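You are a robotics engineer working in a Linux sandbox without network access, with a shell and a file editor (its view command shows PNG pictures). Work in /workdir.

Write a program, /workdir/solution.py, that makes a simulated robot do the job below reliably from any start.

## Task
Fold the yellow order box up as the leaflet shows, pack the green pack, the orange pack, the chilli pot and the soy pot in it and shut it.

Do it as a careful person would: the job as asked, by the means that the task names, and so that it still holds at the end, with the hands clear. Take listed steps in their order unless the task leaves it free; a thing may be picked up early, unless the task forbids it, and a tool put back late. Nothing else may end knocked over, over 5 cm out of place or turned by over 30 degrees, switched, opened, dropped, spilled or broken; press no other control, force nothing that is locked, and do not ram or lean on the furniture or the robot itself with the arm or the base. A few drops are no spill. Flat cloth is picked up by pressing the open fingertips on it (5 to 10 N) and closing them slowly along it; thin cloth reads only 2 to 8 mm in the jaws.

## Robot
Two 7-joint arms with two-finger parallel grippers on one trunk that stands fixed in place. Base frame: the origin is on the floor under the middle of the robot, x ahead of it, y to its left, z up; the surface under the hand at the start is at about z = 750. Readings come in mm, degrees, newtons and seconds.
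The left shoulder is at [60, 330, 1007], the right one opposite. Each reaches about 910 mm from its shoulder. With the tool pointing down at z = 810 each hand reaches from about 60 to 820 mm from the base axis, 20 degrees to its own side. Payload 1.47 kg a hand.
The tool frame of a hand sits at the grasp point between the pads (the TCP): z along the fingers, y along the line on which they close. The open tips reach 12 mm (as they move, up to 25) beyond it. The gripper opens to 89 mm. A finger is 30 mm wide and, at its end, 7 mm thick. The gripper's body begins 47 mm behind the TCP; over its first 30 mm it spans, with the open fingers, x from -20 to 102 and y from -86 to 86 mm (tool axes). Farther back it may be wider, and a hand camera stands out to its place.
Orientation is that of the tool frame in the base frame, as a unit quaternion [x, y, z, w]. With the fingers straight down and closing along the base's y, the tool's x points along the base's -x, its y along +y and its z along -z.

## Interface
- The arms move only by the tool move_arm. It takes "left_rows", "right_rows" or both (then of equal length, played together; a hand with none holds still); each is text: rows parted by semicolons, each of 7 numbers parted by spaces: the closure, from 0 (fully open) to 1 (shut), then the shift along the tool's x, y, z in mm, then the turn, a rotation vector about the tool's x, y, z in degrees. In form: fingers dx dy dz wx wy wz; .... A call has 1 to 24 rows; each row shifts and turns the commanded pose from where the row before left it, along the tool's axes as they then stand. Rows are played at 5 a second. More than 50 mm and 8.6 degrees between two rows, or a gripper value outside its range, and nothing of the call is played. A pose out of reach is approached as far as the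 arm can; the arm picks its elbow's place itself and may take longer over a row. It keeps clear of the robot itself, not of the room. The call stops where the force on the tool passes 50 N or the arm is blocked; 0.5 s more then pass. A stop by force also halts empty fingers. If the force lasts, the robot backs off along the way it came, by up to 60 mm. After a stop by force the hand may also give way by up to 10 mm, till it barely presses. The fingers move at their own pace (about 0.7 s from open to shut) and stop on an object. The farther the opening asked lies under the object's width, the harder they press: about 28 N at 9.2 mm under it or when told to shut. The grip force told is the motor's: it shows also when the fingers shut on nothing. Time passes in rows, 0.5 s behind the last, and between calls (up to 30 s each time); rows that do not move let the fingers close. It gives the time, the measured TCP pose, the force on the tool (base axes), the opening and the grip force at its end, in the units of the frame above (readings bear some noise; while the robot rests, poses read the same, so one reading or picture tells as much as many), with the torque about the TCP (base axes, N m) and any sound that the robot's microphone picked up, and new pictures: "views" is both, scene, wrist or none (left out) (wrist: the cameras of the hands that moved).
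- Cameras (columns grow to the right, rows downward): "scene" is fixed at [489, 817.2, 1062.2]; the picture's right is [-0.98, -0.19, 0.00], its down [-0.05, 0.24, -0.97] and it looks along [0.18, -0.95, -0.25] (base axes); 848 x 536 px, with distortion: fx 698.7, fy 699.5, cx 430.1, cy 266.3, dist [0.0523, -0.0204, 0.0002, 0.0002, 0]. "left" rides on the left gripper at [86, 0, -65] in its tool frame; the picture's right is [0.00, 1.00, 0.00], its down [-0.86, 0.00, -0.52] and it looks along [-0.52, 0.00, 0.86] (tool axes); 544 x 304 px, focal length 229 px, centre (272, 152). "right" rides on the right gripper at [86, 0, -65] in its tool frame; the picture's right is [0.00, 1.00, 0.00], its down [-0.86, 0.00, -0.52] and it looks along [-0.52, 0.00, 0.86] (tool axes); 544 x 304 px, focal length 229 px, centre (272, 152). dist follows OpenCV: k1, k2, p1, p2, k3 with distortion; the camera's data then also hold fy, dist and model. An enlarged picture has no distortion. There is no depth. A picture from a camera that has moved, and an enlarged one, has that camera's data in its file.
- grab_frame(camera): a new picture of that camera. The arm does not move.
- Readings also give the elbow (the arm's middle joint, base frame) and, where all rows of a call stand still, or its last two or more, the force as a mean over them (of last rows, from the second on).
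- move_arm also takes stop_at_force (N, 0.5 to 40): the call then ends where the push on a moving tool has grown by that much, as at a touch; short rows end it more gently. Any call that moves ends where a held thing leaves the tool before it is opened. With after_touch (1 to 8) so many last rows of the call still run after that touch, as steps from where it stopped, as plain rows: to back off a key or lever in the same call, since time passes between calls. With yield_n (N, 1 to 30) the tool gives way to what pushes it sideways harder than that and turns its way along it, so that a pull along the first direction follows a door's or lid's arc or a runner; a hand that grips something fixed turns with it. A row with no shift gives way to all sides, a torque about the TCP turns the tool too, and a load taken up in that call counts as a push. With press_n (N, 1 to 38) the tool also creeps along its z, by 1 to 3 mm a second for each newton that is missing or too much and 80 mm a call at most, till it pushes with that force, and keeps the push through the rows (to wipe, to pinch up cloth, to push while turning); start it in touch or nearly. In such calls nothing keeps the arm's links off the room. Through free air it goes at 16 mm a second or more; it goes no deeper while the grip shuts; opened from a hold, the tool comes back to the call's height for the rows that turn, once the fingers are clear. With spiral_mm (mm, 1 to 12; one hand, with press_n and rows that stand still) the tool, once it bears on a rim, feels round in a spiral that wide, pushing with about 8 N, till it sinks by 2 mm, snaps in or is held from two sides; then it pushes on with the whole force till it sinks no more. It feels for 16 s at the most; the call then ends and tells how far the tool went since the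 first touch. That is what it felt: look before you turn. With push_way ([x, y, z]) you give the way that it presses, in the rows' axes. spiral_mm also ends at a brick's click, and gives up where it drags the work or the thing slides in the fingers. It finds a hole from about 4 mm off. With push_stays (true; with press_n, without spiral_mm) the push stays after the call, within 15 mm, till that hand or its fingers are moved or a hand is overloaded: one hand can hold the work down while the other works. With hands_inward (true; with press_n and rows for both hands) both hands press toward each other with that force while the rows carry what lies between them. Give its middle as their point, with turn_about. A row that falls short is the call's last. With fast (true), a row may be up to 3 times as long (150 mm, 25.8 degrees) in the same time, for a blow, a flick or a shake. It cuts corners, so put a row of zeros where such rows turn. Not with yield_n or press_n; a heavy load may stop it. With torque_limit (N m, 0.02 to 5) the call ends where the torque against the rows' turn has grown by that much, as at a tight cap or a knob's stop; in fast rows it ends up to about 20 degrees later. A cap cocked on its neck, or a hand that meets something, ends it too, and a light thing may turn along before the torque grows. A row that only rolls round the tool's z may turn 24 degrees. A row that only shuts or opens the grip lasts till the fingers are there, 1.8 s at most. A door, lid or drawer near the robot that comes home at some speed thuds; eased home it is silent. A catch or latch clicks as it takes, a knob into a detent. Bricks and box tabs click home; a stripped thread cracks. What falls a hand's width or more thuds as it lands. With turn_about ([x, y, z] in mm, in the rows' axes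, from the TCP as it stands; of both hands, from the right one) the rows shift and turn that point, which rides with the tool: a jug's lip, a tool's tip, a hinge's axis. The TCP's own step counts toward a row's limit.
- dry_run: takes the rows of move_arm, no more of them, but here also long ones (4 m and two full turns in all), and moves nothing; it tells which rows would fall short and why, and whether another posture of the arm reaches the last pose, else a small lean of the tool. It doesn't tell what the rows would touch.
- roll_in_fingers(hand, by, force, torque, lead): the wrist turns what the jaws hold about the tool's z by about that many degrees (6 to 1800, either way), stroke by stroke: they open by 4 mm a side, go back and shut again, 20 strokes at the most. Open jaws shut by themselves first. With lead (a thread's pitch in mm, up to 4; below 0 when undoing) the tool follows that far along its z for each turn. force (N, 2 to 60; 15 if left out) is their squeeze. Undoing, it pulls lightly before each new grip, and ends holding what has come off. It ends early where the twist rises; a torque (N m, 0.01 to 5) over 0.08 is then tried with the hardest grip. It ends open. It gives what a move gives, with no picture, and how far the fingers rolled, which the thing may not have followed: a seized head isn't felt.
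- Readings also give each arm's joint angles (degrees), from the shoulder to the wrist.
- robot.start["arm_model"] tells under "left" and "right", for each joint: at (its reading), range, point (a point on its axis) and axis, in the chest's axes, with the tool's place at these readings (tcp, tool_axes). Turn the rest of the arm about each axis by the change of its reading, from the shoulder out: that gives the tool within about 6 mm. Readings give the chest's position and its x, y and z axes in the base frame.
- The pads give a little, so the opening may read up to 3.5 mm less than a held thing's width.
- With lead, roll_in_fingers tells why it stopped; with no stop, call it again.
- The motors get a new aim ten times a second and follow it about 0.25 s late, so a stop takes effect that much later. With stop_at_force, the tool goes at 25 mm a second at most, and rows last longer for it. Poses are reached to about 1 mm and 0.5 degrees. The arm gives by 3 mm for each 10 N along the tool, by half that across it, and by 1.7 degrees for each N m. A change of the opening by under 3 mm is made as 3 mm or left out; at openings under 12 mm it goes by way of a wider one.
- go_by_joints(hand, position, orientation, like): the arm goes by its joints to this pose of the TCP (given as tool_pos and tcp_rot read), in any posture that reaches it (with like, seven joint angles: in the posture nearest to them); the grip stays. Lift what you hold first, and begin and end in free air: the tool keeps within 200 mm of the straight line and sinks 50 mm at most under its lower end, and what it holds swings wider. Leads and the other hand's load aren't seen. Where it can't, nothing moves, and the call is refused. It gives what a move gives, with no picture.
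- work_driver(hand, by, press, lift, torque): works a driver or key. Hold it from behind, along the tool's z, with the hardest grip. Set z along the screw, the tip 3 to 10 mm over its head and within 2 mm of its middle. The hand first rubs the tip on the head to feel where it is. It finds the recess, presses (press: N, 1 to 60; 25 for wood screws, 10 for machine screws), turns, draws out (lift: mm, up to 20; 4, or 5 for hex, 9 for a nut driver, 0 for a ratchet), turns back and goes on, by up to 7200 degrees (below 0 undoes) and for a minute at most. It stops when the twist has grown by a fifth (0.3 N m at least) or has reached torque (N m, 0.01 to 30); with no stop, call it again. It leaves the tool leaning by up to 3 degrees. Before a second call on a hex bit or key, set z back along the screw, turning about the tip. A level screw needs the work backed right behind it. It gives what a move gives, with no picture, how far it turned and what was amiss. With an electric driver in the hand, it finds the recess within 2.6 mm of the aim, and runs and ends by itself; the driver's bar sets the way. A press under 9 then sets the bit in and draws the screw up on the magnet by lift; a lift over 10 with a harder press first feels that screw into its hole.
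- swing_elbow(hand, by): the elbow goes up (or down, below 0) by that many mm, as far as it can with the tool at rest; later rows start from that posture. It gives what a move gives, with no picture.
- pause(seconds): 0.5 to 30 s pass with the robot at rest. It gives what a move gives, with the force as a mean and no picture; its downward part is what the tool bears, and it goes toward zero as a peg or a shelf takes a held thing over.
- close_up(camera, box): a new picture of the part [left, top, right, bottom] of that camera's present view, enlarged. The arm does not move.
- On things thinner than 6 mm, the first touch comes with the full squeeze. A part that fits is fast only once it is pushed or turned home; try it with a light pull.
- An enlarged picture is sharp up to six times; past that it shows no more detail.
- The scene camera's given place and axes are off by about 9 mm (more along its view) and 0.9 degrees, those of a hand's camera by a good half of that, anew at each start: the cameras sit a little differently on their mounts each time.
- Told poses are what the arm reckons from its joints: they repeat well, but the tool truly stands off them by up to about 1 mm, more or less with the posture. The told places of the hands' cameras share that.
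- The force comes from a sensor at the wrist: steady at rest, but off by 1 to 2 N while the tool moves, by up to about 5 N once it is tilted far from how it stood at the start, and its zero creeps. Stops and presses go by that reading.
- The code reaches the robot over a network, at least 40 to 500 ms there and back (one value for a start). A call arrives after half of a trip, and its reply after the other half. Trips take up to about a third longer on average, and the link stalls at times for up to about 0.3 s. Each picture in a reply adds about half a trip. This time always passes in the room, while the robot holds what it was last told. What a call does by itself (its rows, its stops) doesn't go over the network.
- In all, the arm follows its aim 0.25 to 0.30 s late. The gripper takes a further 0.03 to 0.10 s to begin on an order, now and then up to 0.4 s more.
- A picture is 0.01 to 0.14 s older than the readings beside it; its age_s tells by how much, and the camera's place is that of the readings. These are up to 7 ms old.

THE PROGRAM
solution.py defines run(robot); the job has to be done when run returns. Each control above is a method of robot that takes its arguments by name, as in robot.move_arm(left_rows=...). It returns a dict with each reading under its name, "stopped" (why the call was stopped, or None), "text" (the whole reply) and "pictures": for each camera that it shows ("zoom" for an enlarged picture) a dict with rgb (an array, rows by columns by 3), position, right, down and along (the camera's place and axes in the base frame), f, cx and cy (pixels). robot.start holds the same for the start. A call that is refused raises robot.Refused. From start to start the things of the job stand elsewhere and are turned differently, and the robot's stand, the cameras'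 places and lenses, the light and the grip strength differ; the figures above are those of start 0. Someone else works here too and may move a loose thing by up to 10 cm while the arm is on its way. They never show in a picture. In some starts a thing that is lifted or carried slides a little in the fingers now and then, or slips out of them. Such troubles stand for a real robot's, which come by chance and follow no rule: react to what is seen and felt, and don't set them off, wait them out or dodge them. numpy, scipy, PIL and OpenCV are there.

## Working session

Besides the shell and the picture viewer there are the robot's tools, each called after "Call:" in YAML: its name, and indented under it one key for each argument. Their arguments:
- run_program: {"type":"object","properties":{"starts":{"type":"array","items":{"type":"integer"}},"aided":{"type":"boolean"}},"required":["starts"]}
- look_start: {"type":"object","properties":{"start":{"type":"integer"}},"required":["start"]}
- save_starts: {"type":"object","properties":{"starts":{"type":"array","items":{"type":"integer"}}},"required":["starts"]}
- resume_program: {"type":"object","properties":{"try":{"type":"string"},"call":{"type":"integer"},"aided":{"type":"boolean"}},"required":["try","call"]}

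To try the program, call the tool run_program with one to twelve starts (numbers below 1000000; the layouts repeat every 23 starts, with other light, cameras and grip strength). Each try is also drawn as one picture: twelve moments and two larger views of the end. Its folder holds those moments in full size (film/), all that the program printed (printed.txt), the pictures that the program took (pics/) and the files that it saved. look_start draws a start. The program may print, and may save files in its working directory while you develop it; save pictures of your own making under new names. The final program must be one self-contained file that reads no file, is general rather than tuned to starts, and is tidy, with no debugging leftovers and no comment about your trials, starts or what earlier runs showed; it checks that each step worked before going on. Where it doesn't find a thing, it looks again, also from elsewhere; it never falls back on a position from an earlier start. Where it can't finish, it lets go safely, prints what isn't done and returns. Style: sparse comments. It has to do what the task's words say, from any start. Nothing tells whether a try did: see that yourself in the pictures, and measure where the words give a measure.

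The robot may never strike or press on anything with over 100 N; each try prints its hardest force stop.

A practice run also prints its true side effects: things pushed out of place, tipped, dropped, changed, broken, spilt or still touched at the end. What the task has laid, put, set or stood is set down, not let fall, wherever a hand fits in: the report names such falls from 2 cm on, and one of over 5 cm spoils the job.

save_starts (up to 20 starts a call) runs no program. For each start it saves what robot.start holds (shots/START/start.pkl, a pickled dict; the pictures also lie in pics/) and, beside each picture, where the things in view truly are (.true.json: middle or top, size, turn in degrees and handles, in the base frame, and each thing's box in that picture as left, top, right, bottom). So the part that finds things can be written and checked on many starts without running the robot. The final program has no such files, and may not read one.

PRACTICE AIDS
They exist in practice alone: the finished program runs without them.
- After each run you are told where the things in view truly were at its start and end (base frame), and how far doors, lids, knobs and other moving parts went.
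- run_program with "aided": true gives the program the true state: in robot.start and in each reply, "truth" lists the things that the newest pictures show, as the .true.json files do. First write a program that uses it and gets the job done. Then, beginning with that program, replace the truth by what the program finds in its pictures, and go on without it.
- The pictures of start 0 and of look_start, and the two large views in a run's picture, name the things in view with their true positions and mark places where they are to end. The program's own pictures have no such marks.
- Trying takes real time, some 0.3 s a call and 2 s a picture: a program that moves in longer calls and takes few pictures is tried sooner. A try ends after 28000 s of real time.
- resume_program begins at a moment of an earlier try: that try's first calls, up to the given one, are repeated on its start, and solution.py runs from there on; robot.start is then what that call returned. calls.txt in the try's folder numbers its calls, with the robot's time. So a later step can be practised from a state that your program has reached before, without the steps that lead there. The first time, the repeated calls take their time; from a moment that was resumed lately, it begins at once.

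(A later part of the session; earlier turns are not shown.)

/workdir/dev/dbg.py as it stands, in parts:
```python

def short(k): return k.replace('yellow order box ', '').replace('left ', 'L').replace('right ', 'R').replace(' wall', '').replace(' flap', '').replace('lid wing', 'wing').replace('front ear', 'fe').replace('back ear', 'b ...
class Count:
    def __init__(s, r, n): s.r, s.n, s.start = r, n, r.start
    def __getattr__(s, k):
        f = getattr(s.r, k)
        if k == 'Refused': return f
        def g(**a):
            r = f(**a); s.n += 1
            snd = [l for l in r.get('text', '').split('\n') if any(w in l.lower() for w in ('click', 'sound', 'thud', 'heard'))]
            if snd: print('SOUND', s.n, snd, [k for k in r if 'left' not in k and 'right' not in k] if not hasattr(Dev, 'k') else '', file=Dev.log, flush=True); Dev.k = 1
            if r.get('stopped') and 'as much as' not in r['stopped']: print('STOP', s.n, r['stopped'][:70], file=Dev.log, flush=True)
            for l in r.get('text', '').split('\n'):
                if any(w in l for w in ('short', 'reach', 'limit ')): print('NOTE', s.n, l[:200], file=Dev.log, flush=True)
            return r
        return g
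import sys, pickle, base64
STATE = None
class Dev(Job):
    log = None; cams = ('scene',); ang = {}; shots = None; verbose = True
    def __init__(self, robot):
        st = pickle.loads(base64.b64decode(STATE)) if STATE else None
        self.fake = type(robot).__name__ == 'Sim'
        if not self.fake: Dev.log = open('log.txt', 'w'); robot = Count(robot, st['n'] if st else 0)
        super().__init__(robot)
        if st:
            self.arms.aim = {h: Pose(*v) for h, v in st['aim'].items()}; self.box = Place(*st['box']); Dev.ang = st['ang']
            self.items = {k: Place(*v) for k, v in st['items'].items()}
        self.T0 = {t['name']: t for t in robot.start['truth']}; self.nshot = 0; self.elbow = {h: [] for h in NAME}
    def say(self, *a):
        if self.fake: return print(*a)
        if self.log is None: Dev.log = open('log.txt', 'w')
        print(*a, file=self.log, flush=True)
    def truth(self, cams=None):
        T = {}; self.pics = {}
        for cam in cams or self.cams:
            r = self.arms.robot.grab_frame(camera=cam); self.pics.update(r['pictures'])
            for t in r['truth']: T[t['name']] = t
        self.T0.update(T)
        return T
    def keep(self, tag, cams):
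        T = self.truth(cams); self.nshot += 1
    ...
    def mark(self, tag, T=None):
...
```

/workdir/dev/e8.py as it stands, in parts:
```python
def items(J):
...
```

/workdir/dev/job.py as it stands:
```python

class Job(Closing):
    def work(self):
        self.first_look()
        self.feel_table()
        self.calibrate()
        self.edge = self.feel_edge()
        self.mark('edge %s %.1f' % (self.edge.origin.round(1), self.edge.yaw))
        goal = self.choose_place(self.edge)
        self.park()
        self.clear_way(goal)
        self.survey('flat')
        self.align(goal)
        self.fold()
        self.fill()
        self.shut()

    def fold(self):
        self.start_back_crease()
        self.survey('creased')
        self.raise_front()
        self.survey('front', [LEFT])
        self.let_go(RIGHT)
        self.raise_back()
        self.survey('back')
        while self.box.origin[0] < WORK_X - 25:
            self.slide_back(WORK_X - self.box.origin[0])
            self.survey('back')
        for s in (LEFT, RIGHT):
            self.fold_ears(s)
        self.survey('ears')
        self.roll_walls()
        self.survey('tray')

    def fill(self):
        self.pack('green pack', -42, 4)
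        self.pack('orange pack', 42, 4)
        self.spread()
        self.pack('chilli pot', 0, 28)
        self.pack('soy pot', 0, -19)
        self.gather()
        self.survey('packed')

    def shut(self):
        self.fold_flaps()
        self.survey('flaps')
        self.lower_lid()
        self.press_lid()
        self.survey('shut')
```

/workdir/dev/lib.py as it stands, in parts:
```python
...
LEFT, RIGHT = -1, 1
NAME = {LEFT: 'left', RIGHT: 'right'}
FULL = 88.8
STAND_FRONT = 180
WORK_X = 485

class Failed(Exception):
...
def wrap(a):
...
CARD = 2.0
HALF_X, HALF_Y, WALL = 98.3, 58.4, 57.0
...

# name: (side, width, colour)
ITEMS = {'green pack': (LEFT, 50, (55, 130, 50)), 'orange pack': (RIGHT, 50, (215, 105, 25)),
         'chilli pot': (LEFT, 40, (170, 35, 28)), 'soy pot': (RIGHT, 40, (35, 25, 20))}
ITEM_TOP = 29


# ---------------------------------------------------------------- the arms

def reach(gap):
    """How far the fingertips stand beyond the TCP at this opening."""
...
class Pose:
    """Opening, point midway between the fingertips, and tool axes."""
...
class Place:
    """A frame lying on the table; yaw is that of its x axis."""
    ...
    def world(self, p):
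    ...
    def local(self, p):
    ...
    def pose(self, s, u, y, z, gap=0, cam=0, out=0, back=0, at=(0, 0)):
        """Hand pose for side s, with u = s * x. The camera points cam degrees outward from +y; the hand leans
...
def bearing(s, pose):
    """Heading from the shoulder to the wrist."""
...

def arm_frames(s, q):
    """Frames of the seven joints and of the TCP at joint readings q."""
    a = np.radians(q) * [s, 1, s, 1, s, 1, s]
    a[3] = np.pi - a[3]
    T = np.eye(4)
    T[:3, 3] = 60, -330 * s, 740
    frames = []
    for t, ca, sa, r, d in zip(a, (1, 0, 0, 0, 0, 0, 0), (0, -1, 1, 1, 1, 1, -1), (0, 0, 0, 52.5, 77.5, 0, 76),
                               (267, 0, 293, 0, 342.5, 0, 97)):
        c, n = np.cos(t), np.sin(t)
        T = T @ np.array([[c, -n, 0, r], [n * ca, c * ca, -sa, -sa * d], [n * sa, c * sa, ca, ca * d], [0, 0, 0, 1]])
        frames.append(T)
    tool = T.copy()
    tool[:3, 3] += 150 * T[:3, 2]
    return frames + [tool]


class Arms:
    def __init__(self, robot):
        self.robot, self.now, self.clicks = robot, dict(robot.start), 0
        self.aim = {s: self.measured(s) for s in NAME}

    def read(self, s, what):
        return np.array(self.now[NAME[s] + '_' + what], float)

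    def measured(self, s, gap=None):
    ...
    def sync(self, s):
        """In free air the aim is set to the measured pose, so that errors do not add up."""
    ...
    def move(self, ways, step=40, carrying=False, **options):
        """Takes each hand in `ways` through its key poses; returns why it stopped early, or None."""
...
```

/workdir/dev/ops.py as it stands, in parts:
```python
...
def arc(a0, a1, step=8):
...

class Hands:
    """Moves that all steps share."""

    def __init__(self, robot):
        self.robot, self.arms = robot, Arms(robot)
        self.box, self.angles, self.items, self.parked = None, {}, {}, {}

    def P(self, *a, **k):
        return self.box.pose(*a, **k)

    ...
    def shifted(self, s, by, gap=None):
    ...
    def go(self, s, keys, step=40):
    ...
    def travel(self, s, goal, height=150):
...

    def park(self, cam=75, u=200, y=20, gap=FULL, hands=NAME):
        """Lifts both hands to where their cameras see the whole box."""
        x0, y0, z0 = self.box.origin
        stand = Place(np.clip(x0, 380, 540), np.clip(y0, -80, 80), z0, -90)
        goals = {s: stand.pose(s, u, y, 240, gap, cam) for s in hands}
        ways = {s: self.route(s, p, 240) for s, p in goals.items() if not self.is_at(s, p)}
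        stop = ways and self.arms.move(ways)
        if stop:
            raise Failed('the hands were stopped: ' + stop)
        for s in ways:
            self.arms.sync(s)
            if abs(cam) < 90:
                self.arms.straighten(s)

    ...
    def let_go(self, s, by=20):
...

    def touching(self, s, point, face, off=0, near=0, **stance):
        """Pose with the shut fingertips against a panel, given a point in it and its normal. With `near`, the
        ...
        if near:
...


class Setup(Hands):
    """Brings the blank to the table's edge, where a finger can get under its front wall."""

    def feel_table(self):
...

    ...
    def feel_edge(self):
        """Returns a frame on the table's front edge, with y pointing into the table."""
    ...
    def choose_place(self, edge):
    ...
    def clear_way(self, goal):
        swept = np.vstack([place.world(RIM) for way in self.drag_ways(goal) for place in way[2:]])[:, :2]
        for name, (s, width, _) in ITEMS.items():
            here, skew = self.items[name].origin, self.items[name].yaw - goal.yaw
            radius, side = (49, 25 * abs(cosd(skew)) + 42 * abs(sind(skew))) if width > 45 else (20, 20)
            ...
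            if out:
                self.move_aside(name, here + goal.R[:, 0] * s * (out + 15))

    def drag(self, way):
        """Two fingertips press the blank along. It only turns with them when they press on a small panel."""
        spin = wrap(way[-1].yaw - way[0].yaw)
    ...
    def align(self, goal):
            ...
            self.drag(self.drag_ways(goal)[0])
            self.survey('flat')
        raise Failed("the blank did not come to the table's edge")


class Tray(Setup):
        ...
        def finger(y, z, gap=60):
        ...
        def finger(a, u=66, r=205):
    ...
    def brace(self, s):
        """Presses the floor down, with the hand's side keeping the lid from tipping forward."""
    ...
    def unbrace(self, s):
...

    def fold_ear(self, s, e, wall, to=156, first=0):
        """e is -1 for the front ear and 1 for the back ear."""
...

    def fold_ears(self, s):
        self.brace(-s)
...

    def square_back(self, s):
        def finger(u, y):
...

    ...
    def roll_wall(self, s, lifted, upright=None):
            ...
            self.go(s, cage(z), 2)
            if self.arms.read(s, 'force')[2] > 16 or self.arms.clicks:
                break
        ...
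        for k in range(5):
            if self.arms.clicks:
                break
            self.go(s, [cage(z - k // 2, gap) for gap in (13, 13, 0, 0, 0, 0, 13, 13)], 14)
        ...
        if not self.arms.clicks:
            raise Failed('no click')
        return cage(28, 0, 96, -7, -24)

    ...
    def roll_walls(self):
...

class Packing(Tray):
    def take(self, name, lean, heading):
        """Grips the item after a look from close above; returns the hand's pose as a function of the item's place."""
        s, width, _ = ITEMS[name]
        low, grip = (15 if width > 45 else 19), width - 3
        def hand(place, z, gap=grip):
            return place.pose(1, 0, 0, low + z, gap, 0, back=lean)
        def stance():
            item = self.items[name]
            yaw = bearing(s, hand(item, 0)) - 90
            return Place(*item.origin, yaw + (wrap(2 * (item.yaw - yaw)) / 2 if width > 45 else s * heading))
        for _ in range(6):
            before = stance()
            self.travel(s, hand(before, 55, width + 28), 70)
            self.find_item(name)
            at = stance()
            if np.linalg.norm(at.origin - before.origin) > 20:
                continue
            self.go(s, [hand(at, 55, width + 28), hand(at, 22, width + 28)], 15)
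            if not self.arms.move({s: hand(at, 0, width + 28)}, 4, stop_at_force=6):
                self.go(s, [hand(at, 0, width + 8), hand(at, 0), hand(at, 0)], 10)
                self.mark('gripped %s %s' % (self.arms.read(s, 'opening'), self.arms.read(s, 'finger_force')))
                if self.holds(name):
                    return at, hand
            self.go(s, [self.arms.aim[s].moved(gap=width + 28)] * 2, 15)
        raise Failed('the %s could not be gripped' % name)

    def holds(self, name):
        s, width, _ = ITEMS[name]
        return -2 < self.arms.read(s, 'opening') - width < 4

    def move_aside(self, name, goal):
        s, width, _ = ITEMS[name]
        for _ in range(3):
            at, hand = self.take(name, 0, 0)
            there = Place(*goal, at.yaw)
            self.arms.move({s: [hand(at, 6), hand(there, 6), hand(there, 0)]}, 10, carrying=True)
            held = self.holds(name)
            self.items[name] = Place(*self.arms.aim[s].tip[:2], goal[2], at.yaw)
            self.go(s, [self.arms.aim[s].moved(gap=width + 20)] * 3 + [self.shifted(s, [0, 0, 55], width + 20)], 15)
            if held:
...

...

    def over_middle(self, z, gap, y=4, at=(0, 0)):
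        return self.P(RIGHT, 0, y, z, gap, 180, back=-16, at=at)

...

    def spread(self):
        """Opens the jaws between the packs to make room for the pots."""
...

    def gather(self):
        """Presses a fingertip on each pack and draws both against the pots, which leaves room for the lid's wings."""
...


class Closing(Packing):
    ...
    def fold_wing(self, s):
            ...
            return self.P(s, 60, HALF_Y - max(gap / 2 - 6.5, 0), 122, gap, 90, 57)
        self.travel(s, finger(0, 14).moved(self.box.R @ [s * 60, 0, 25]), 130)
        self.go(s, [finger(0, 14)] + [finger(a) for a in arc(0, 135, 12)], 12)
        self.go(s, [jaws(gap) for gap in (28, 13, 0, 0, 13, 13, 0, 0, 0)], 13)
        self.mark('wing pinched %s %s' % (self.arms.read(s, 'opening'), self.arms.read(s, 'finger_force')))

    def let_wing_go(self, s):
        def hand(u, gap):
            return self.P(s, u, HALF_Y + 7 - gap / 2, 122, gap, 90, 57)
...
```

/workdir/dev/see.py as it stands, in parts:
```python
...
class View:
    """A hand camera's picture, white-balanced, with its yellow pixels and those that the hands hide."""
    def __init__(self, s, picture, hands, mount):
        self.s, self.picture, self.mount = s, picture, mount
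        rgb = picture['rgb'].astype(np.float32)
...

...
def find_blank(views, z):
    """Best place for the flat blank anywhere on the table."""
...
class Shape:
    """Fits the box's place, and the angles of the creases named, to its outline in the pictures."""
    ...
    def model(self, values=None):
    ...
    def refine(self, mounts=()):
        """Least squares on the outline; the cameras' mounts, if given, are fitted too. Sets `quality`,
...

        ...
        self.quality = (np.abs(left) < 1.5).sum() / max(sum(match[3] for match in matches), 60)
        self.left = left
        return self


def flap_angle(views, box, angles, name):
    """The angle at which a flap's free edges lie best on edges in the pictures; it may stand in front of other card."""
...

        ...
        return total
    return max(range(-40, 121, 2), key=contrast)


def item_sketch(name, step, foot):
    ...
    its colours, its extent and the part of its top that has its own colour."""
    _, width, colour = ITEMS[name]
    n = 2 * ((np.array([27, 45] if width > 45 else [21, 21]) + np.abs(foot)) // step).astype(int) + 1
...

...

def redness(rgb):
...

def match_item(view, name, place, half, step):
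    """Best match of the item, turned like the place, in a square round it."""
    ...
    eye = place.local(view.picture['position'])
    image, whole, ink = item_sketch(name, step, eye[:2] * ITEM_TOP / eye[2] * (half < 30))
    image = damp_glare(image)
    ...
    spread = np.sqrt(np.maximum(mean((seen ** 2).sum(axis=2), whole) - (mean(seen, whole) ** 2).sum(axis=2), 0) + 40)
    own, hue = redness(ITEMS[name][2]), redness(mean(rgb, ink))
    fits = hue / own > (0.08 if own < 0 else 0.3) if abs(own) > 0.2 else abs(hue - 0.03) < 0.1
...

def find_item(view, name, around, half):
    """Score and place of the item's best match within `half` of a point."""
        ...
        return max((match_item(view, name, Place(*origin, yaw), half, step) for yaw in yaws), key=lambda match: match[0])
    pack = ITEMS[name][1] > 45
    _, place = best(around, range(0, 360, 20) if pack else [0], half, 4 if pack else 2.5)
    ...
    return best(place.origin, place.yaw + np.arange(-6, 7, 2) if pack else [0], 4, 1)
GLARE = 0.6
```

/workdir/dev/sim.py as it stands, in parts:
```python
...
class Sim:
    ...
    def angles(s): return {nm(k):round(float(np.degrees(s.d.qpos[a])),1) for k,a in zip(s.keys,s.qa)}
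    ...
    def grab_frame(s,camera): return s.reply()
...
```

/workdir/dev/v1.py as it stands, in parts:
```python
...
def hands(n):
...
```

```bash
cd /workdir/dev && cp ops.py old/ops_ctx4.py && cp lib.py old/lib_ctx4.py && cp job.py old/job_ctx4.py && cp dbg.py old/dbg_ctx4.py && cp see.py old/see_ctx4.py && python3 - <<'E'
def sub(s, a, b):
    assert s.count(a) == 1, (s.count(a), a)
    return s.replace(a, b)
def between(s, a, b, new):
    i = s.index(a); j = s.index(b, i) if b else len(s)
    return s[:i] + new + s[j:]

# ---- lib
s = open('lib.py').read()
s = between(s, "# name: (side, width, colour)", "ITEM_TOP = 29", '''# name: (width, colour)
ITEMS = {'green pack': (50, (55, 130, 50)), 'orange pack': (50, (215, 105, 25)),
         'chilli pot': (40, (170, 35, 28)), 'soy pot': (40, (35, 25, 20))}
''')
s = sub(s, "ITEM_TOP = 29\n", '''ITEM_TOP = 29


def pairs(*names):
    return [(name, s) for name in names for s in NAME]
''')
s = sub(s, "STAND_FRONT = 180\n", "TABLE_Z = 750\nSTAND_FRONT = 180\n")
fr = s[s.index("def arm_frames"):s.index("class Arms")]
open('frames.py', 'w').write(fr)
s = s.replace(fr, '')
open('lib.py', 'w').write(s)

# ---- see
s = open('see.py').read()
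s = s.replace("GLARE = 0.6\n", "").replace("GLARE", "0.6")
s = sub(s, "self.s, self.picture, self.mount = s, picture, mount", "self.s, self.picture, self.hands, self.mount = s, picture, hands, mount")
s = sub(s, "_, width, colour = ITEMS[name]", "width, colour = ITEMS[name]")
s = sub(s, "redness(ITEMS[name][2])", "redness(ITEMS[name][1])")
s = sub(s, "ITEMS[name][1] > 45", "ITEMS[name][0] > 45")
s = sub(s, "def match_item(view, name, place, half, step):", "def match_item(view, name, place, half, step, sides):")
s = sub(s, "* (half < 30))", "* sides)")
s = between(s, "def find_item(view", None, '''def find_item(view, name, around, half, sides=True):
    """Score and place of the item's best match within `half` of a point; in the box its sides do not show."""
    def best(origin, yaws, half, step, sides):
        matches = [match_item(view, name, Place(*origin, yaw), half, step, sides) for yaw in (yaws if pack else [0])]
        return max(matches, key=lambda match: match[0])
    pack = ITEMS[name][0] > 45
    _, place = best(around, range(0, 360, 20), half, 4 if pack else 2.5, False)
    _, place = best(place.origin, range(0, 360, 10), 24, 2, sides)
    return best(place.origin, place.yaw + np.arange(-6, 7, 2), 4, 1, sides)
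''')
s = sub(s, "return max(range(-40, 121, 2), key=contrast)", "return max(range(30, 111, 2), key=contrast)")
s = sub(s, "        self.left = left\n", "")
open('see.py', 'w').write(s)

# ---- ops
s = open('ops.py').read()
s = sub(s, "        self.box, self.angles, self.items, self.parked = None, {}, {}, {}\n",
 "        self.mounts = {s: np.zeros(6) for s in NAME}\n        self.box, self.angles, self.items, self.views = None, {}, {}, []\n")
s = sub(s, "def park(self, cam=75, u=200, y=20, gap=FULL, hands=NAME):\n        \"\"\"Lifts both hands to where their cameras see the whole box.\"\"\"",
 "def park(self, cam=75, u=200, y=20, hands=NAME):\n        \"\"\"Lifts the hands to either side of the box, by default to where their cameras see all of it.\"\"\"")
s = sub(s, "stand.pose(s, u, y, 240, gap, cam)", "stand.pose(s, u, y, 240, FULL, cam)")
s = sub(s, '''class Setup(Hands):
''', '''class Eyes(Hands):
    """Keeps track of the box and the things to pack."""

    def look(self, hands=NAME):
        poses = {s: self.arms.measured(s) for s in NAME}
        return [View(s, self.robot.grab_frame(camera=NAME[s])['pictures'][NAME[s]], poses, self.mounts[s]) for s in hands]

    def calibrate(self):
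        """Views of the flat blank from three sides tell how the cameras truly sit on the hands."""
        views = []
        for stance in ((-160, 130, -70), SEARCHES[0], SURVEYS[0]):
            self.park(*stance)
            views += self.look()
        shape = Shape(views, find_blank(views, self.box.origin[2]), {}).search().refine(list(self.mounts.values()))
        self.views = [View(view.s, view.picture, view.hands, view.mount) for view in views]
        shape = Shape(self.views, shape.model()[0], {}).refine(list(self.mounts.values()))
        self.box = shape.model()[0]
        self.mark('CALIBRATED q %.2f %s' % (shape.quality, np.round(list(self.mounts.values()), 1).tolist()))
        return shape.quality > 0.7

    def survey(self, expected=(), free=(), hands=NAME):
        """Measures the box's place and the creases named as free, starting from the angles expected."""
        self.angles.update(expected)
        fits = []
        for stance in SURVEYS:
            self.park(*stance, hands=hands)
            views = self.look(hands)
            guess = self.box if self.angles else find_blank(views, self.box.origin[2])
            fits.append(Shape(views, guess, self.angles, free).search().refine())
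            if fits[-1].quality > 0.65:
                break
        shape = max(fits, key=lambda fit: fit.quality)
        self.mark('SURVEY', shape)
        if shape.quality < 0.4:
            raise Failed('the box was not recognised')
        self.views, (self.box, self.angles) = shape.views, shape.model()

    def spot(self, name, views, around=None, half=560, boxed=False):
        """Notes the item's place if one of the views shows it."""
        around = [560, 0, self.box.origin[2]] if around is None else around
        matches = [find_item(view, name, around, half, not boxed) for view in views]
        score, place = max(matches, key=lambda match: match[0])
        self.mark('spot', (name, score, place))
        if score < (0.5 if boxed else 0.62):
            return False
        self.items[name] = place
        return True

    def search(self, names):
        for stance in SEARCHES:
            self.park(*stance)
            views = self.look()
            names = [name for name in names if not self.spot(name, views)]
            if not names:
                return
        raise Failed('not found: the ' + ', the '.join(names))

    def side(self, name):
        return LEFT if self.items[name].origin[1] > 0 else RIGHT


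class Setup(Eyes):
''')
s = sub(s, "class Hands:\n", '''# Stances for park: camera's heading, distance from the middle, place along the box.
SURVEYS = [(75, 200, 20), (50, 190, 90), (85, 240, -30)]
SEARCHES = [(-135, 220, -40), (-60, 200, 80), (-110, 230, 110), (-160, 130, -70), (75, 200, 20)]


class Hands:
''')
s = sub(s, '''        for name, (s, width, _) in ITEMS.items():
            here, skew = self.items[name].origin,''', '''        moved = False
        for name, (width, _) in ITEMS.items():
            s, here, skew = self.side(name), self.items[name].origin,''')
s = sub(s, '''                self.move_aside(name, here + goal.R[:, 0] * s * (out + 15))
''', '''                self.move_aside(name, here + goal.R[:, 0] * s * (out + 15))
                moved = True
        return moved
''')
s = sub(s, "            self.survey('flat')\n", "            self.survey()\n")
s = sub(s, '''    def touching(self''', '''    def retreat(self):
        """Sets down what the hands hold, lets go and lifts them."""
        for s in NAME:
            self.arms.aim[s] = self.arms.measured(s, self.arms.aim[s].gap)
        for s in NAME:
            if self.arms.aim[s].tip[2] > self.box.origin[2] + 225:
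                continue
            opening = float(self.arms.read(s, 'opening'))
            if opening > 1.2 and self.arms.read(s, 'finger_force') > 2:
                self.arms.move({s: self.arms.aim[s].moved([0, 0, -90])}, 4, carrying=True, stop_at_force=4)
                self.arms.move({s: [self.arms.aim[s].moved(gap=min(opening + 14, FULL))] * 3})
            here = self.arms.aim[s]
            self.arms.move({s: [here.moved(-40 * here.R[:, 2]), here.moved([0, 0, 50] - 40 * here.R[:, 2])]}, 12)

    def touching(self''')
s = between(s, "    def fold_ears(self, s):", "    def square_back", '''    def fold_ears(self, s, to):
        """Folds those ears on side s that are not yet in."""
        ears = [(e, wall, self.angles.get((name, s), 0)) for e, wall, name in ((1, 87, 'back ear'), (-1, 55, 'front ear'))]
        if min(angle for *_, angle in ears) >= EAR_IN:
            return
        self.brace(-s)
        for e, wall, angle in ears:
            if angle < EAR_IN:
                self.fold_ear(s, e, wall, to, angle - 15 if angle > 40 else -48 * (e > 0))
        self.unbrace(-s)

''')
s = sub(s, "def fold_ear(self, s, e, wall, to=156, first=0):", "def fold_ear(self, s, e, wall, to, first):")
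s = sub(s, "# Stances for park", "EAR_IN = 73\n# Stances for park")
s = sub(s, "> 16 or self.arms.clicks:", "> 16 or self.arms.clicks > 1:")
s = sub(s, "            if self.arms.clicks:\n                break", "            if self.arms.clicks > 1:\n                break")
s = sub(s, "raise Failed('no click')", "raise Failed(\"the %s wall's tabs did not click home\" % NAME[s])")
s = between(s, "class Packing(Tray):", "    def over_middle", '''class Packing(Tray):
    def holds(self, s, name):
        return -2 < self.arms.read(s, 'opening') - ITEMS[name][0] < 4

    def item_hand(self, name, place, z, gap=None, lean=16):
        """Pose for holding the item at this place, z above the table."""
        width = ITEMS[name][0]
        return place.pose(1, 0, 0, z + (15 if width > 45 else 19), gap or width - 3, 0, back=lean)

    def grip(self, s, name, place, z, room, lean):
        """Comes down round the item and shuts on it; tells whether it is held."""
        width = ITEMS[name][0]
        def hand(up, gap=None):
            return self.item_hand(name, place, z + up, gap, lean)
        self.go(s, [hand(55, width + room), hand(22, width + room)], 15)
        if not self.arms.move({s: hand(0, width + room)}, 4, stop_at_force=6):
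            self.go(s, [hand(0, width + 8), hand(0), hand(0)], 10)
            self.mark('gripped %s %s' % (self.arms.read(s, 'opening'), self.arms.read(s, 'finger_force')))
            if self.holds(s, name):
                return True
        self.go(s, [self.arms.aim[s].moved(gap=width + room)] * 2 + [hand(55, width + room)], 15)
        return False

    def take(self, s, name, lean, heading):
        """Grips an item on the table after a look from close above; returns its place, turned like the hand."""
        width = ITEMS[name][0]
        def stance():
            item = self.items[name]
            yaw = bearing(s, self.item_hand(name, item, 0, None, lean)) - 90
            return Place(*item.origin, yaw + (wrap(2 * (item.yaw - yaw)) / 2 if width > 45 else s * heading))
        for _ in range(7):
            before = stance()
            for z in (55, 150):
                self.travel(s, self.item_hand(name, before, z, width + 28, lean), 70)
                if self.spot(name, self.look([s]), before.origin, 150):
                    break
            else:
                self.search([name])
                self.leave_box(s)
                continue
            at = stance()
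            near = z == 55 and np.linalg.norm(at.origin - before.origin) < 20 and abs(wrap(at.yaw - before.yaw)) < 15
            if near and self.grip(s, name, at, 0, 28, lean):
                return at
        raise Failed('the %s could not be gripped' % name)

    def leave_box(self, s):
        """From a parked stance, keeps the hand high until it is beside the box."""
        self.travel(s, self.P(s, 270, -15, 200, self.arms.aim[s].gap, 20), 240)

    def move_aside(self, name, goal):
        s, width = self.side(name), ITEMS[name][0]
        for _ in range(3):
            at = self.take(s, name, 0, 0)
            there = Place(*goal, at.yaw)
            keys = [self.item_hand(name, place, z, None, 0) for place, z in ((at, 6), (there, 6), (there, 0))]
            self.arms.move({s: keys}, 10, carrying=True)
            held = self.holds(s, name)
            self.items[name] = Place(*self.arms.aim[s].tip[:2], goal[2], at.yaw)
            self.go(s, [self.arms.aim[s].moved(gap=width + 20)] * 3 + [self.shifted(s, [0, 0, 55], width + 20)], 15)
            if held:
                return
        raise Failed('the %s could not be moved aside' % name)

    def over(self, s, x, y, skew=0):
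        """An item's place in or beside the box; toward the box the hand turns its camera away from the lid."""
        return Place(*self.box.world([x, y, 0]), self.box.yaw + skew + s * np.interp(s * x, [60, 270], [180, 135]))

    def set_down(self, s, name, x, y):
        if self.holds(s, name):
            self.arms.move({s: self.item_hand(name, self.over(s, x, y), CARD)}, 4, carrying=True, stop_at_force=5)
        free = self.arms.aim[s].moved(gap=ITEMS[name][0] + 4)
        self.go(s, [free] * 3 + [free.moved([0, 0, self.box.origin[2] + 95 - free.tip[2]])], 12)
        if s * self.box.local(free.tip)[0] < 200:
            self.go(s, [self.item_hand(name, self.over(s, u, -15), 90, free.gap) for u in (x, s * 270)])

    def carry_in(self, name, x, y):
        """Takes the item from the table and sets it down at (x, y) in the box."""
        s = self.side(name)
        at = self.take(s, name, 16, 70)
        lane = self.over(s, s * 270, -15)
        way = [(at, 38)] + [(Place(*lane.origin, yaw), 38) for yaw in arc(at.yaw, at.yaw + s * (s * (lane.yaw - at.yaw) % 360), 45)]
        way += [(self.over(s, u, v), z) for u, v, z in ((s * 170, -15, 72), (x, -15, 72), (x, y, 68), (x, y, 36))]
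        if not self.arms.move({s: [self.item_hand(name, place, z) for place, z in way]}, 20, carrying=True):
            self.arms.sync(s)
        elif self.holds(s, name):
            raise Failed('the %s was stopped on its way' % name)
        self.mark('carried %s' % self.holds(s, name))
        self.set_down(s, name, x, y)

    def shift_in_box(self, name, x, y):
        """Takes up an item that lies elsewhere in the box and sets it down at (x, y)."""
        s, width, (u, v, skew) = self.side(name), ITEMS[name][0], self.seat(name)
        at = self.over(s, np.clip(u, width / 2 - 80, 80 - width / 2), v, np.clip(skew, -35, 35))
        self.travel(s, self.item_hand(name, self.over(s, s * 270, -15), 90, width + 10), 240)
        self.go(s, [self.item_hand(name, place, 90, width + 10) for place in (self.over(s, u, -15), at)])
        if self.grip(s, name, at, CARD, 10, 16):
            lift = 36 if np.hypot(u - x, v - y) > 25 else 6
            way = [(at, lift), (self.over(s, x, y), lift)]
            self.arms.move({s: [self.item_hand(name, place, z) for place, z in way]}, 10, carrying=True)
        self.set_down(s, name, x, y)

    def seat(self, name):
        """Where the item lies in the box's frame, and how far it is turned from lying lengthwise."""
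        item = self.items[name]
        return *self.box.local(item.origin)[:2], wrap(2 * (item.yaw - self.box.yaw)) / 2 * (ITEMS[name][0] > 45)

    def seen_in_box(self, name):
        if not self.spot(name, self.views, self.box.world([0, 0, CARD]), 90, boxed=True):
            return False
        x, y, _ = self.seat(name)
        return abs(x) < HALF_X and abs(y) < HALF_Y

    def pack(self, name, x, y):
        boxed = False
        for _ in range(5):
            self.attempt(self.shift_in_box if boxed else self.carry_in, name, x, y)
            self.survey()
            boxed = self.seen_in_box(name)
            if not boxed:
                self.search([name])
                self.park()
                continue
            u, v, skew = self.seat(name)
            if abs(u - x) < 10 and abs(v - y) < 12 and abs(skew) < 14:
                return
        raise Failed('the %s did not come to lie in its place' % name)

''')
s = sub(s, '''    def touching(self''', '''    def attempt(self, step, *args):
        """Runs a step; if it is stopped, the hands draw back, and the check that follows tells what was done."""
        try:
            step(*args)
        except Failed as trouble:
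            print('Interrupted:', trouble)
            self.mark('INTERRUPTED %s' % trouble)
            self.retreat()

    def touching(self''')
s = sub(s, "                self.leave_box(s)\n", "")
s = between(s, "    def leave_box", "    def move_aside", "")
s = sub(s, '''        self.travel(s, finger(0, 14).moved(self.box.R @ [s * 60, 0, 25]), 130)
''', '''        self.travel(s, finger(0, 14).moved(self.box.R @ [s * 60, 0, 25]), 130)
''')
s = sub(s, '''        self.mark('wing pinched %s %s' % (self.arms.read(s, 'opening'), self.arms.read(s, 'finger_force')))
''', '''        self.mark('wing pinched %s %s' % (self.arms.read(s, 'opening'), self.arms.read(s, 'finger_force')))
        if not 3.5 < self.arms.read(s, 'opening') < 14:
            raise Failed('the %s wing is not between the jaws' % NAME[s])
''')
open('ops.py', 'w').write(s)

open('job.py', 'w').write('''

class Job(Closing):
    def get_bearings(self):
        start = self.robot.start
        views = [View(s, start['pictures'][NAME[s]], self.arms.aim, self.mounts[s]) for s in NAME]
        self.box = find_blank(views, TABLE_Z)
        self.park()
        self.survey()
        for _ in range(3):
            felt = self.box
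            self.feel_table()
            if self.calibrate() and np.linalg.norm(self.box.origin - felt.origin) < 45:
                self.search([name for name in ITEMS if not self.spot(name, self.views[2:4])])
                return
        raise Failed('the flat blank was not recognised')

    def set_up(self):
        self.edge = self.feel_edge()
        self.mark('edge %s %.1f' % (self.edge.origin.round(1), self.edge.yaw))
        self.goal = self.choose_place(self.edge)
        self.park()
        for _ in range(3):
            if not self.clear_way(self.goal):
                break
            self.search(list(ITEMS))
        self.survey()
        self.align(self.goal)

    def raise_walls(self):
        ears = pairs('back ear')
        for _ in range(3):
            self.attempt(self.start_back_crease)
            self.survey({'back': 22}, ['back'])
            if self.angles['back'] > 13:
                break
        else:
            raise Failed("the back wall's crease did not take")
        for _ in range(3):
            self.attempt(self.raise_front)
            self.survey({'front': 65}, ['front', 'back'], [LEFT])
            if self.angles['front'] > 48:
                break
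        else:
            raise Failed('the front wall does not stay up')
        self.let_go(RIGHT)
        for _ in range(3):
            self.attempt(self.raise_back)
            self.survey({'back': 95, **dict.fromkeys(ears, -25)}, ['front', 'back', 'lid'] + ears)
            if self.angles['back'] > 68:
                break
        else:
            raise Failed('the back wall does not stay up')
        for _ in range(3):
            if self.box.origin[0] < WORK_X - 25:
                self.attempt(self.slide_back, WORK_X - self.box.origin[0])
                self.survey({}, ['front', 'back', 'lid'] + ears)

    def turn_ears_in(self):
        ears = pairs('front ear', 'back ear')
        for to in (156, 162, 168):
            for s in NAME:
                self.attempt(self.fold_ears, s, to)
            self.survey({'front': 55, 'back': 85, **dict.fromkeys(ears, 80)}, ['front', 'back', 'lid'] + ears)
            self.angles.update({ear: flap_angle(self.views, self.box, self.angles, ear) for ear in ears if self.angles[ear] > 40})
            self.mark('ears %s' % [round(self.angles[ear]) for ear in ears])
            if min(self.angles[ear] for ear in ears) >= EAR_IN:
                return
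        if min(self.angles[ear] for ear in ears) < EAR_IN - 12:
            raise Failed('an ear does not stay in')

    def finish_tray(self):
        self.roll_walls()
        upright = ['front', 'back'] + pairs('front ear', 'back ear', 'outer', 'top', 'inner')
        self.survey(dict.fromkeys(upright, 90), ['lid', 'tuck'] + pairs('outer'))
        if min(self.angles[wall] for wall in pairs('outer')) < 78:
            raise Failed('a side wall does not stay up')
        self.angles.update(dict.fromkeys(upright, 90))

    def fill(self):
        s = self.side('green pack')
        self.pack('green pack', 42 * s, 4)
        self.pack('orange pack', -42 * s, 4)
        self.spread()
        self.pack('chilli pot', 0, 28)
        self.pack('soy pot', 0, -19)
        self.gather()
        self.survey({}, ['lid', 'tuck'])
        if not all([self.seen_in_box(name) for name in ITEMS]):
            raise Failed('not all four things are seen in the box')

    def fold_lid_flaps(self):
        wings = pairs('wing')
        for _ in range(2):
            self.attempt(self.fold_flaps)
            self.survey({'tuck': 72, **dict.fromkeys(wings, 100)}, ['lid', 'tuck'] + wings)
            if self.angles['tuck'] > 50 and min(self.angles[wing] for wing in wings) > 78:
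                return
        raise Failed("the lid's flaps do not stay folded")

    def shut(self):
        for _ in range(3):
            self.attempt(self.lower_lid)
            self.attempt(self.press_lid)
            self.survey({'lid': 90, 'tuck': 90, **dict.fromkeys(pairs('wing'), 92)}, ['lid'])
            if self.angles['lid'] > 82:
                return
        raise Failed('the lid does not stay shut')

    def steps(self):
        return [('finding the blank and the things to pack', self.get_bearings),
                ("laying the blank at the table's edge", self.set_up),
                ('raising the front and back walls', self.raise_walls),
                ('turning the ears in', self.turn_ears_in),
                ('rolling the side walls in', self.finish_tray),
                ('packing', self.fill),
                ("folding the lid's flaps", self.fold_lid_flaps),
                ('shutting the lid', self.shut)]


def run(robot):
    job = Job(robot)
    steps = job.steps()
    try:
        while steps:
            steps[0][1]()
            steps.pop(0)
        print('The box is folded, packed and shut.')
    except (Failed, robot.Refused) as trouble:
        print('Stopped: %s. Not done: %s.' % (trouble, '; '.join(name for name, _ in steps)))
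        try:
            job.retreat()
        except (Failed, robot.Refused) as trouble:
            print('The hands could not draw back:', trouble)
''')
E
sed -n '/def carry_in/,/def shift_in_box/p' ops.py | head -5; cat ../runs/034_start0/calls.txt | head -3 | cut -c1-250; ls ../runs/034_start0/pics | head -5; du -sh ../runs; df -h /workdir | tail -1
```

```text
    def carry_in(self, name, x, y):
        """Takes the item from the table and sets it down at (x, y) in the box."""
        s = self.side(name)
        at = self.take(s, name, 16, 70)
        lane = self.over(s, s * 270, -15)
1 5.5 s move_arm
2 10.3 s move_arm
3 11.9 s go_by_joints
000_left.json
000_left.png
000_right.json
000_right.png
000_scene.json
934M	../runs
/dev/vda        252G  2.5G   79G   3% /
```

```bash
cd /workdir/dev && python3 - <<'E'
def sub(s, a, b):
    assert s.count(a) == 1, (s.count(a), a)
    return s.replace(a, b)
def between(s, a, b, new):
    i = s.index(a); j = s.index(b, i) if b else len(s)
    return s[:i] + new + s[j:]
s=open('ops.py').read()
s=sub(s,"arc(at.yaw, at.yaw + s * (s * (lane.yaw - at.yaw) % 360), 45)","arc(at.yaw, lane.yaw, 45)")
open('ops.py','w').write(s)
open('dbg.py','w').write('''

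def short(k): return k.replace('yellow order box ', '').replace('left ', 'L').replace('right ', 'R').replace(' wall', '').replace(' flap', '').replace('lid wing', 'wing').replace('front ear', 'fe').replace('back ear', 'be').replace('wall ', '')
def sh(k): return k if isinstance(k, str) else NAME[k[1]][0].upper() + {'front ear': 'fe', 'back ear': 'be'}.get(k[0], k[0])
import sys, pickle, base64, traceback
LOG = None
def say(*a): print(*a, file=LOG, flush=True)
class Count:
    def __init__(s, r, n): s.r, s.n, s.start, s.T, s.elbow = r, n, r.start, {}, []
    def __getattr__(s, k):
        f = getattr(s.r, k)
        if k == 'Refused': return f
        def g(**a):
            r = f(**a); s.n += 1
            s.T.update({t['name']: t for t in r.get('truth') or []})
            if 'left_elbow' in r: s.elbow.append([*r['left_elbow'], *r['right_elbow']])
            if r.get('heard'): say('SOUND', s.n, r['heard'])
            if r.get('stopped') and 'as much as' not in r['stopped']: say('STOP', s.n, r['stopped'][:70])
            for l in r.get('text', '').split('\\n'):
                if any(w in l for w in ('short', 'reach', 'limit ')): say('NOTE', s.n, l[:200])
            return r
        return g
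STATE = None
FIRST = 0
class Dev(Job):
    ang = {}
    def __init__(self, robot):
        st = pickle.loads(base64.b64decode(STATE)) if STATE else None
        self.aided = 'truth' in robot.start
        super().__init__(Count(robot, st['n'] if st else 0))
        if st:
            self.arms.aim = {h: Pose(*v) for h, v in st['aim'].items()}; self.box = Place(*st['box']); Dev.ang = st['ang']
            self.items = {k: Place(*v) for k, v in st['items'].items()}; self.mounts, self.angles = st['mounts'], st['angles']
            if st['goal']: self.goal = Place(*st['goal'])
    def look(self, hands=NAME):
        V = super().look(hands); R = self.robot
        pics = {NAME[v.s]: {**v.picture, 'rgb': cv2.imencode('.jpg', v.picture['rgb'], [1, 97])[1]} for v in V}
        pickle.dump(dict(pics=pics, T=R.T, box=(*self.box.origin, self.box.yaw), now={k: v for k, v in self.arms.now.items() if k[:4] in ('left', 'righ')}, angles=self.angles, mounts=self.mounts), open('shot%03d.pkl' % R.n, 'wb'))
        return V
    def mark(self, tag, data=None):
        R = self.robot
        if self.aided and data is None: R.grab_frame(camera='scene')
        T = R.T; t = T.get('yellow order box')
        if tag == 'spot':
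            n, sc, p = data; t = T.get(n)
            e = (p.origin[:2] - t['centre'][:2]).round() if t else ''
            return say(R.n, 'spot', n, '%.2f' % sc, 'at', p.origin[:2].round(), 'e', e, round(wrap(p.yaw - t['yaw'])) if t and 'pack' in n else '', 'tilt %d z %d' % (t.get('tilt', 0), t['centre'][2]) if t else '')
        A = {short(k): round(v['now']) for k, v in T.items() if 'now' in v}
        box = self.box
        if tag == 'SURVEY':
            box, ang = data.model()
            tag += ' q %.2f at %s %.0f ' % (data.quality, box.origin[:2].round(), box.yaw) + ' '.join('%s %d/%s' % (sh(k), ang[k], A.get(sh(k), '?')) for k in data.creases)
        ch = {k: v for k, v in A.items() if abs(v - self.ang.get(k, 0)) > 1}; Dev.ang = {**self.ang, **ch}
        s = f"{tag}: {' '.join('%s=%d' % i for i in ch.items())} | " + (f"box {np.round(box.local(t['centre']) - [0, 0, 1]).astype(int)} {wrap(t['yaw'] - box.yaw):.0f}" + (f" tilt {t['tilt']:.0f}" if t['tilt'] > .5 else '') if t else '')
        for h in NAME:
            F = self.box.R.T @ self.arms.read(h, 'force')
            if np.linalg.norm(F) > 1.5: s += f" {NAME[h][0]}F{np.round(F).astype(int)}"
        pl = lambda p: (*p.origin, p.yaw)
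        st = dict(n=R.n, aim={h: (p.gap, p.tip, p.R) for h, p in self.arms.aim.items()}, box=pl(box), ang=Dev.ang, items={k: pl(p) for k, p in self.items.items()},
                  mounts=self.mounts, angles=data.model()[1] if data else self.angles, goal=pl(self.goal) if hasattr(self, 'goal') else None)
        open('states.txt', 'a').write(f"{R.n} {base64.b64encode(pickle.dumps(st)).decode()}\\n")
        E = np.array(R.elbow or [[0] * 6]); R.elbow = R.elbow[-1:]
        say(R.n, s, '| J', *['%d,%d,%d,%d' % tuple(self.arms.read(h, 'joint angles')[[2, 4, 5, 6]]) for h in NAME], 'Ry %d z %d %d' % (E[:, 4].min(), E[:, 2].min(), E[:, 5].min()), 't', round(self.arms.now['clock']))
    def steps(self):
        def logged(name, f):
            def g():
                say('##', name)
                try: f()
                except Exception as e:
                    say('FAILED', repr(e), '' if isinstance(e, Failed) else traceback.format_exc()); self.mark('end'); raise
            return name, g
        return [logged(*s) for s in super().steps()[FIRST:]] + [('', lambda: self.mark('DONE'))]
Job = Dev
plain_run = run
def run(robot):
    global LOG
    LOG = open('log.txt', 'w')
    plain_run(robot)
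''')
E
cd /workdir; cat > mkdev <<'E'
#!/bin/bash
cd /workdir; ./mk dev/lib.py dev/see.py dev/ops.py dev/job.py dev/dbg.py "$@"
E
chmod +x mkdev; ./mkdev; python3 -m pyflakes solution.py 2>&1 | head
wc -l solution.py
```

```text
python3.13: No module named pyflakes
1387 solution.py
```

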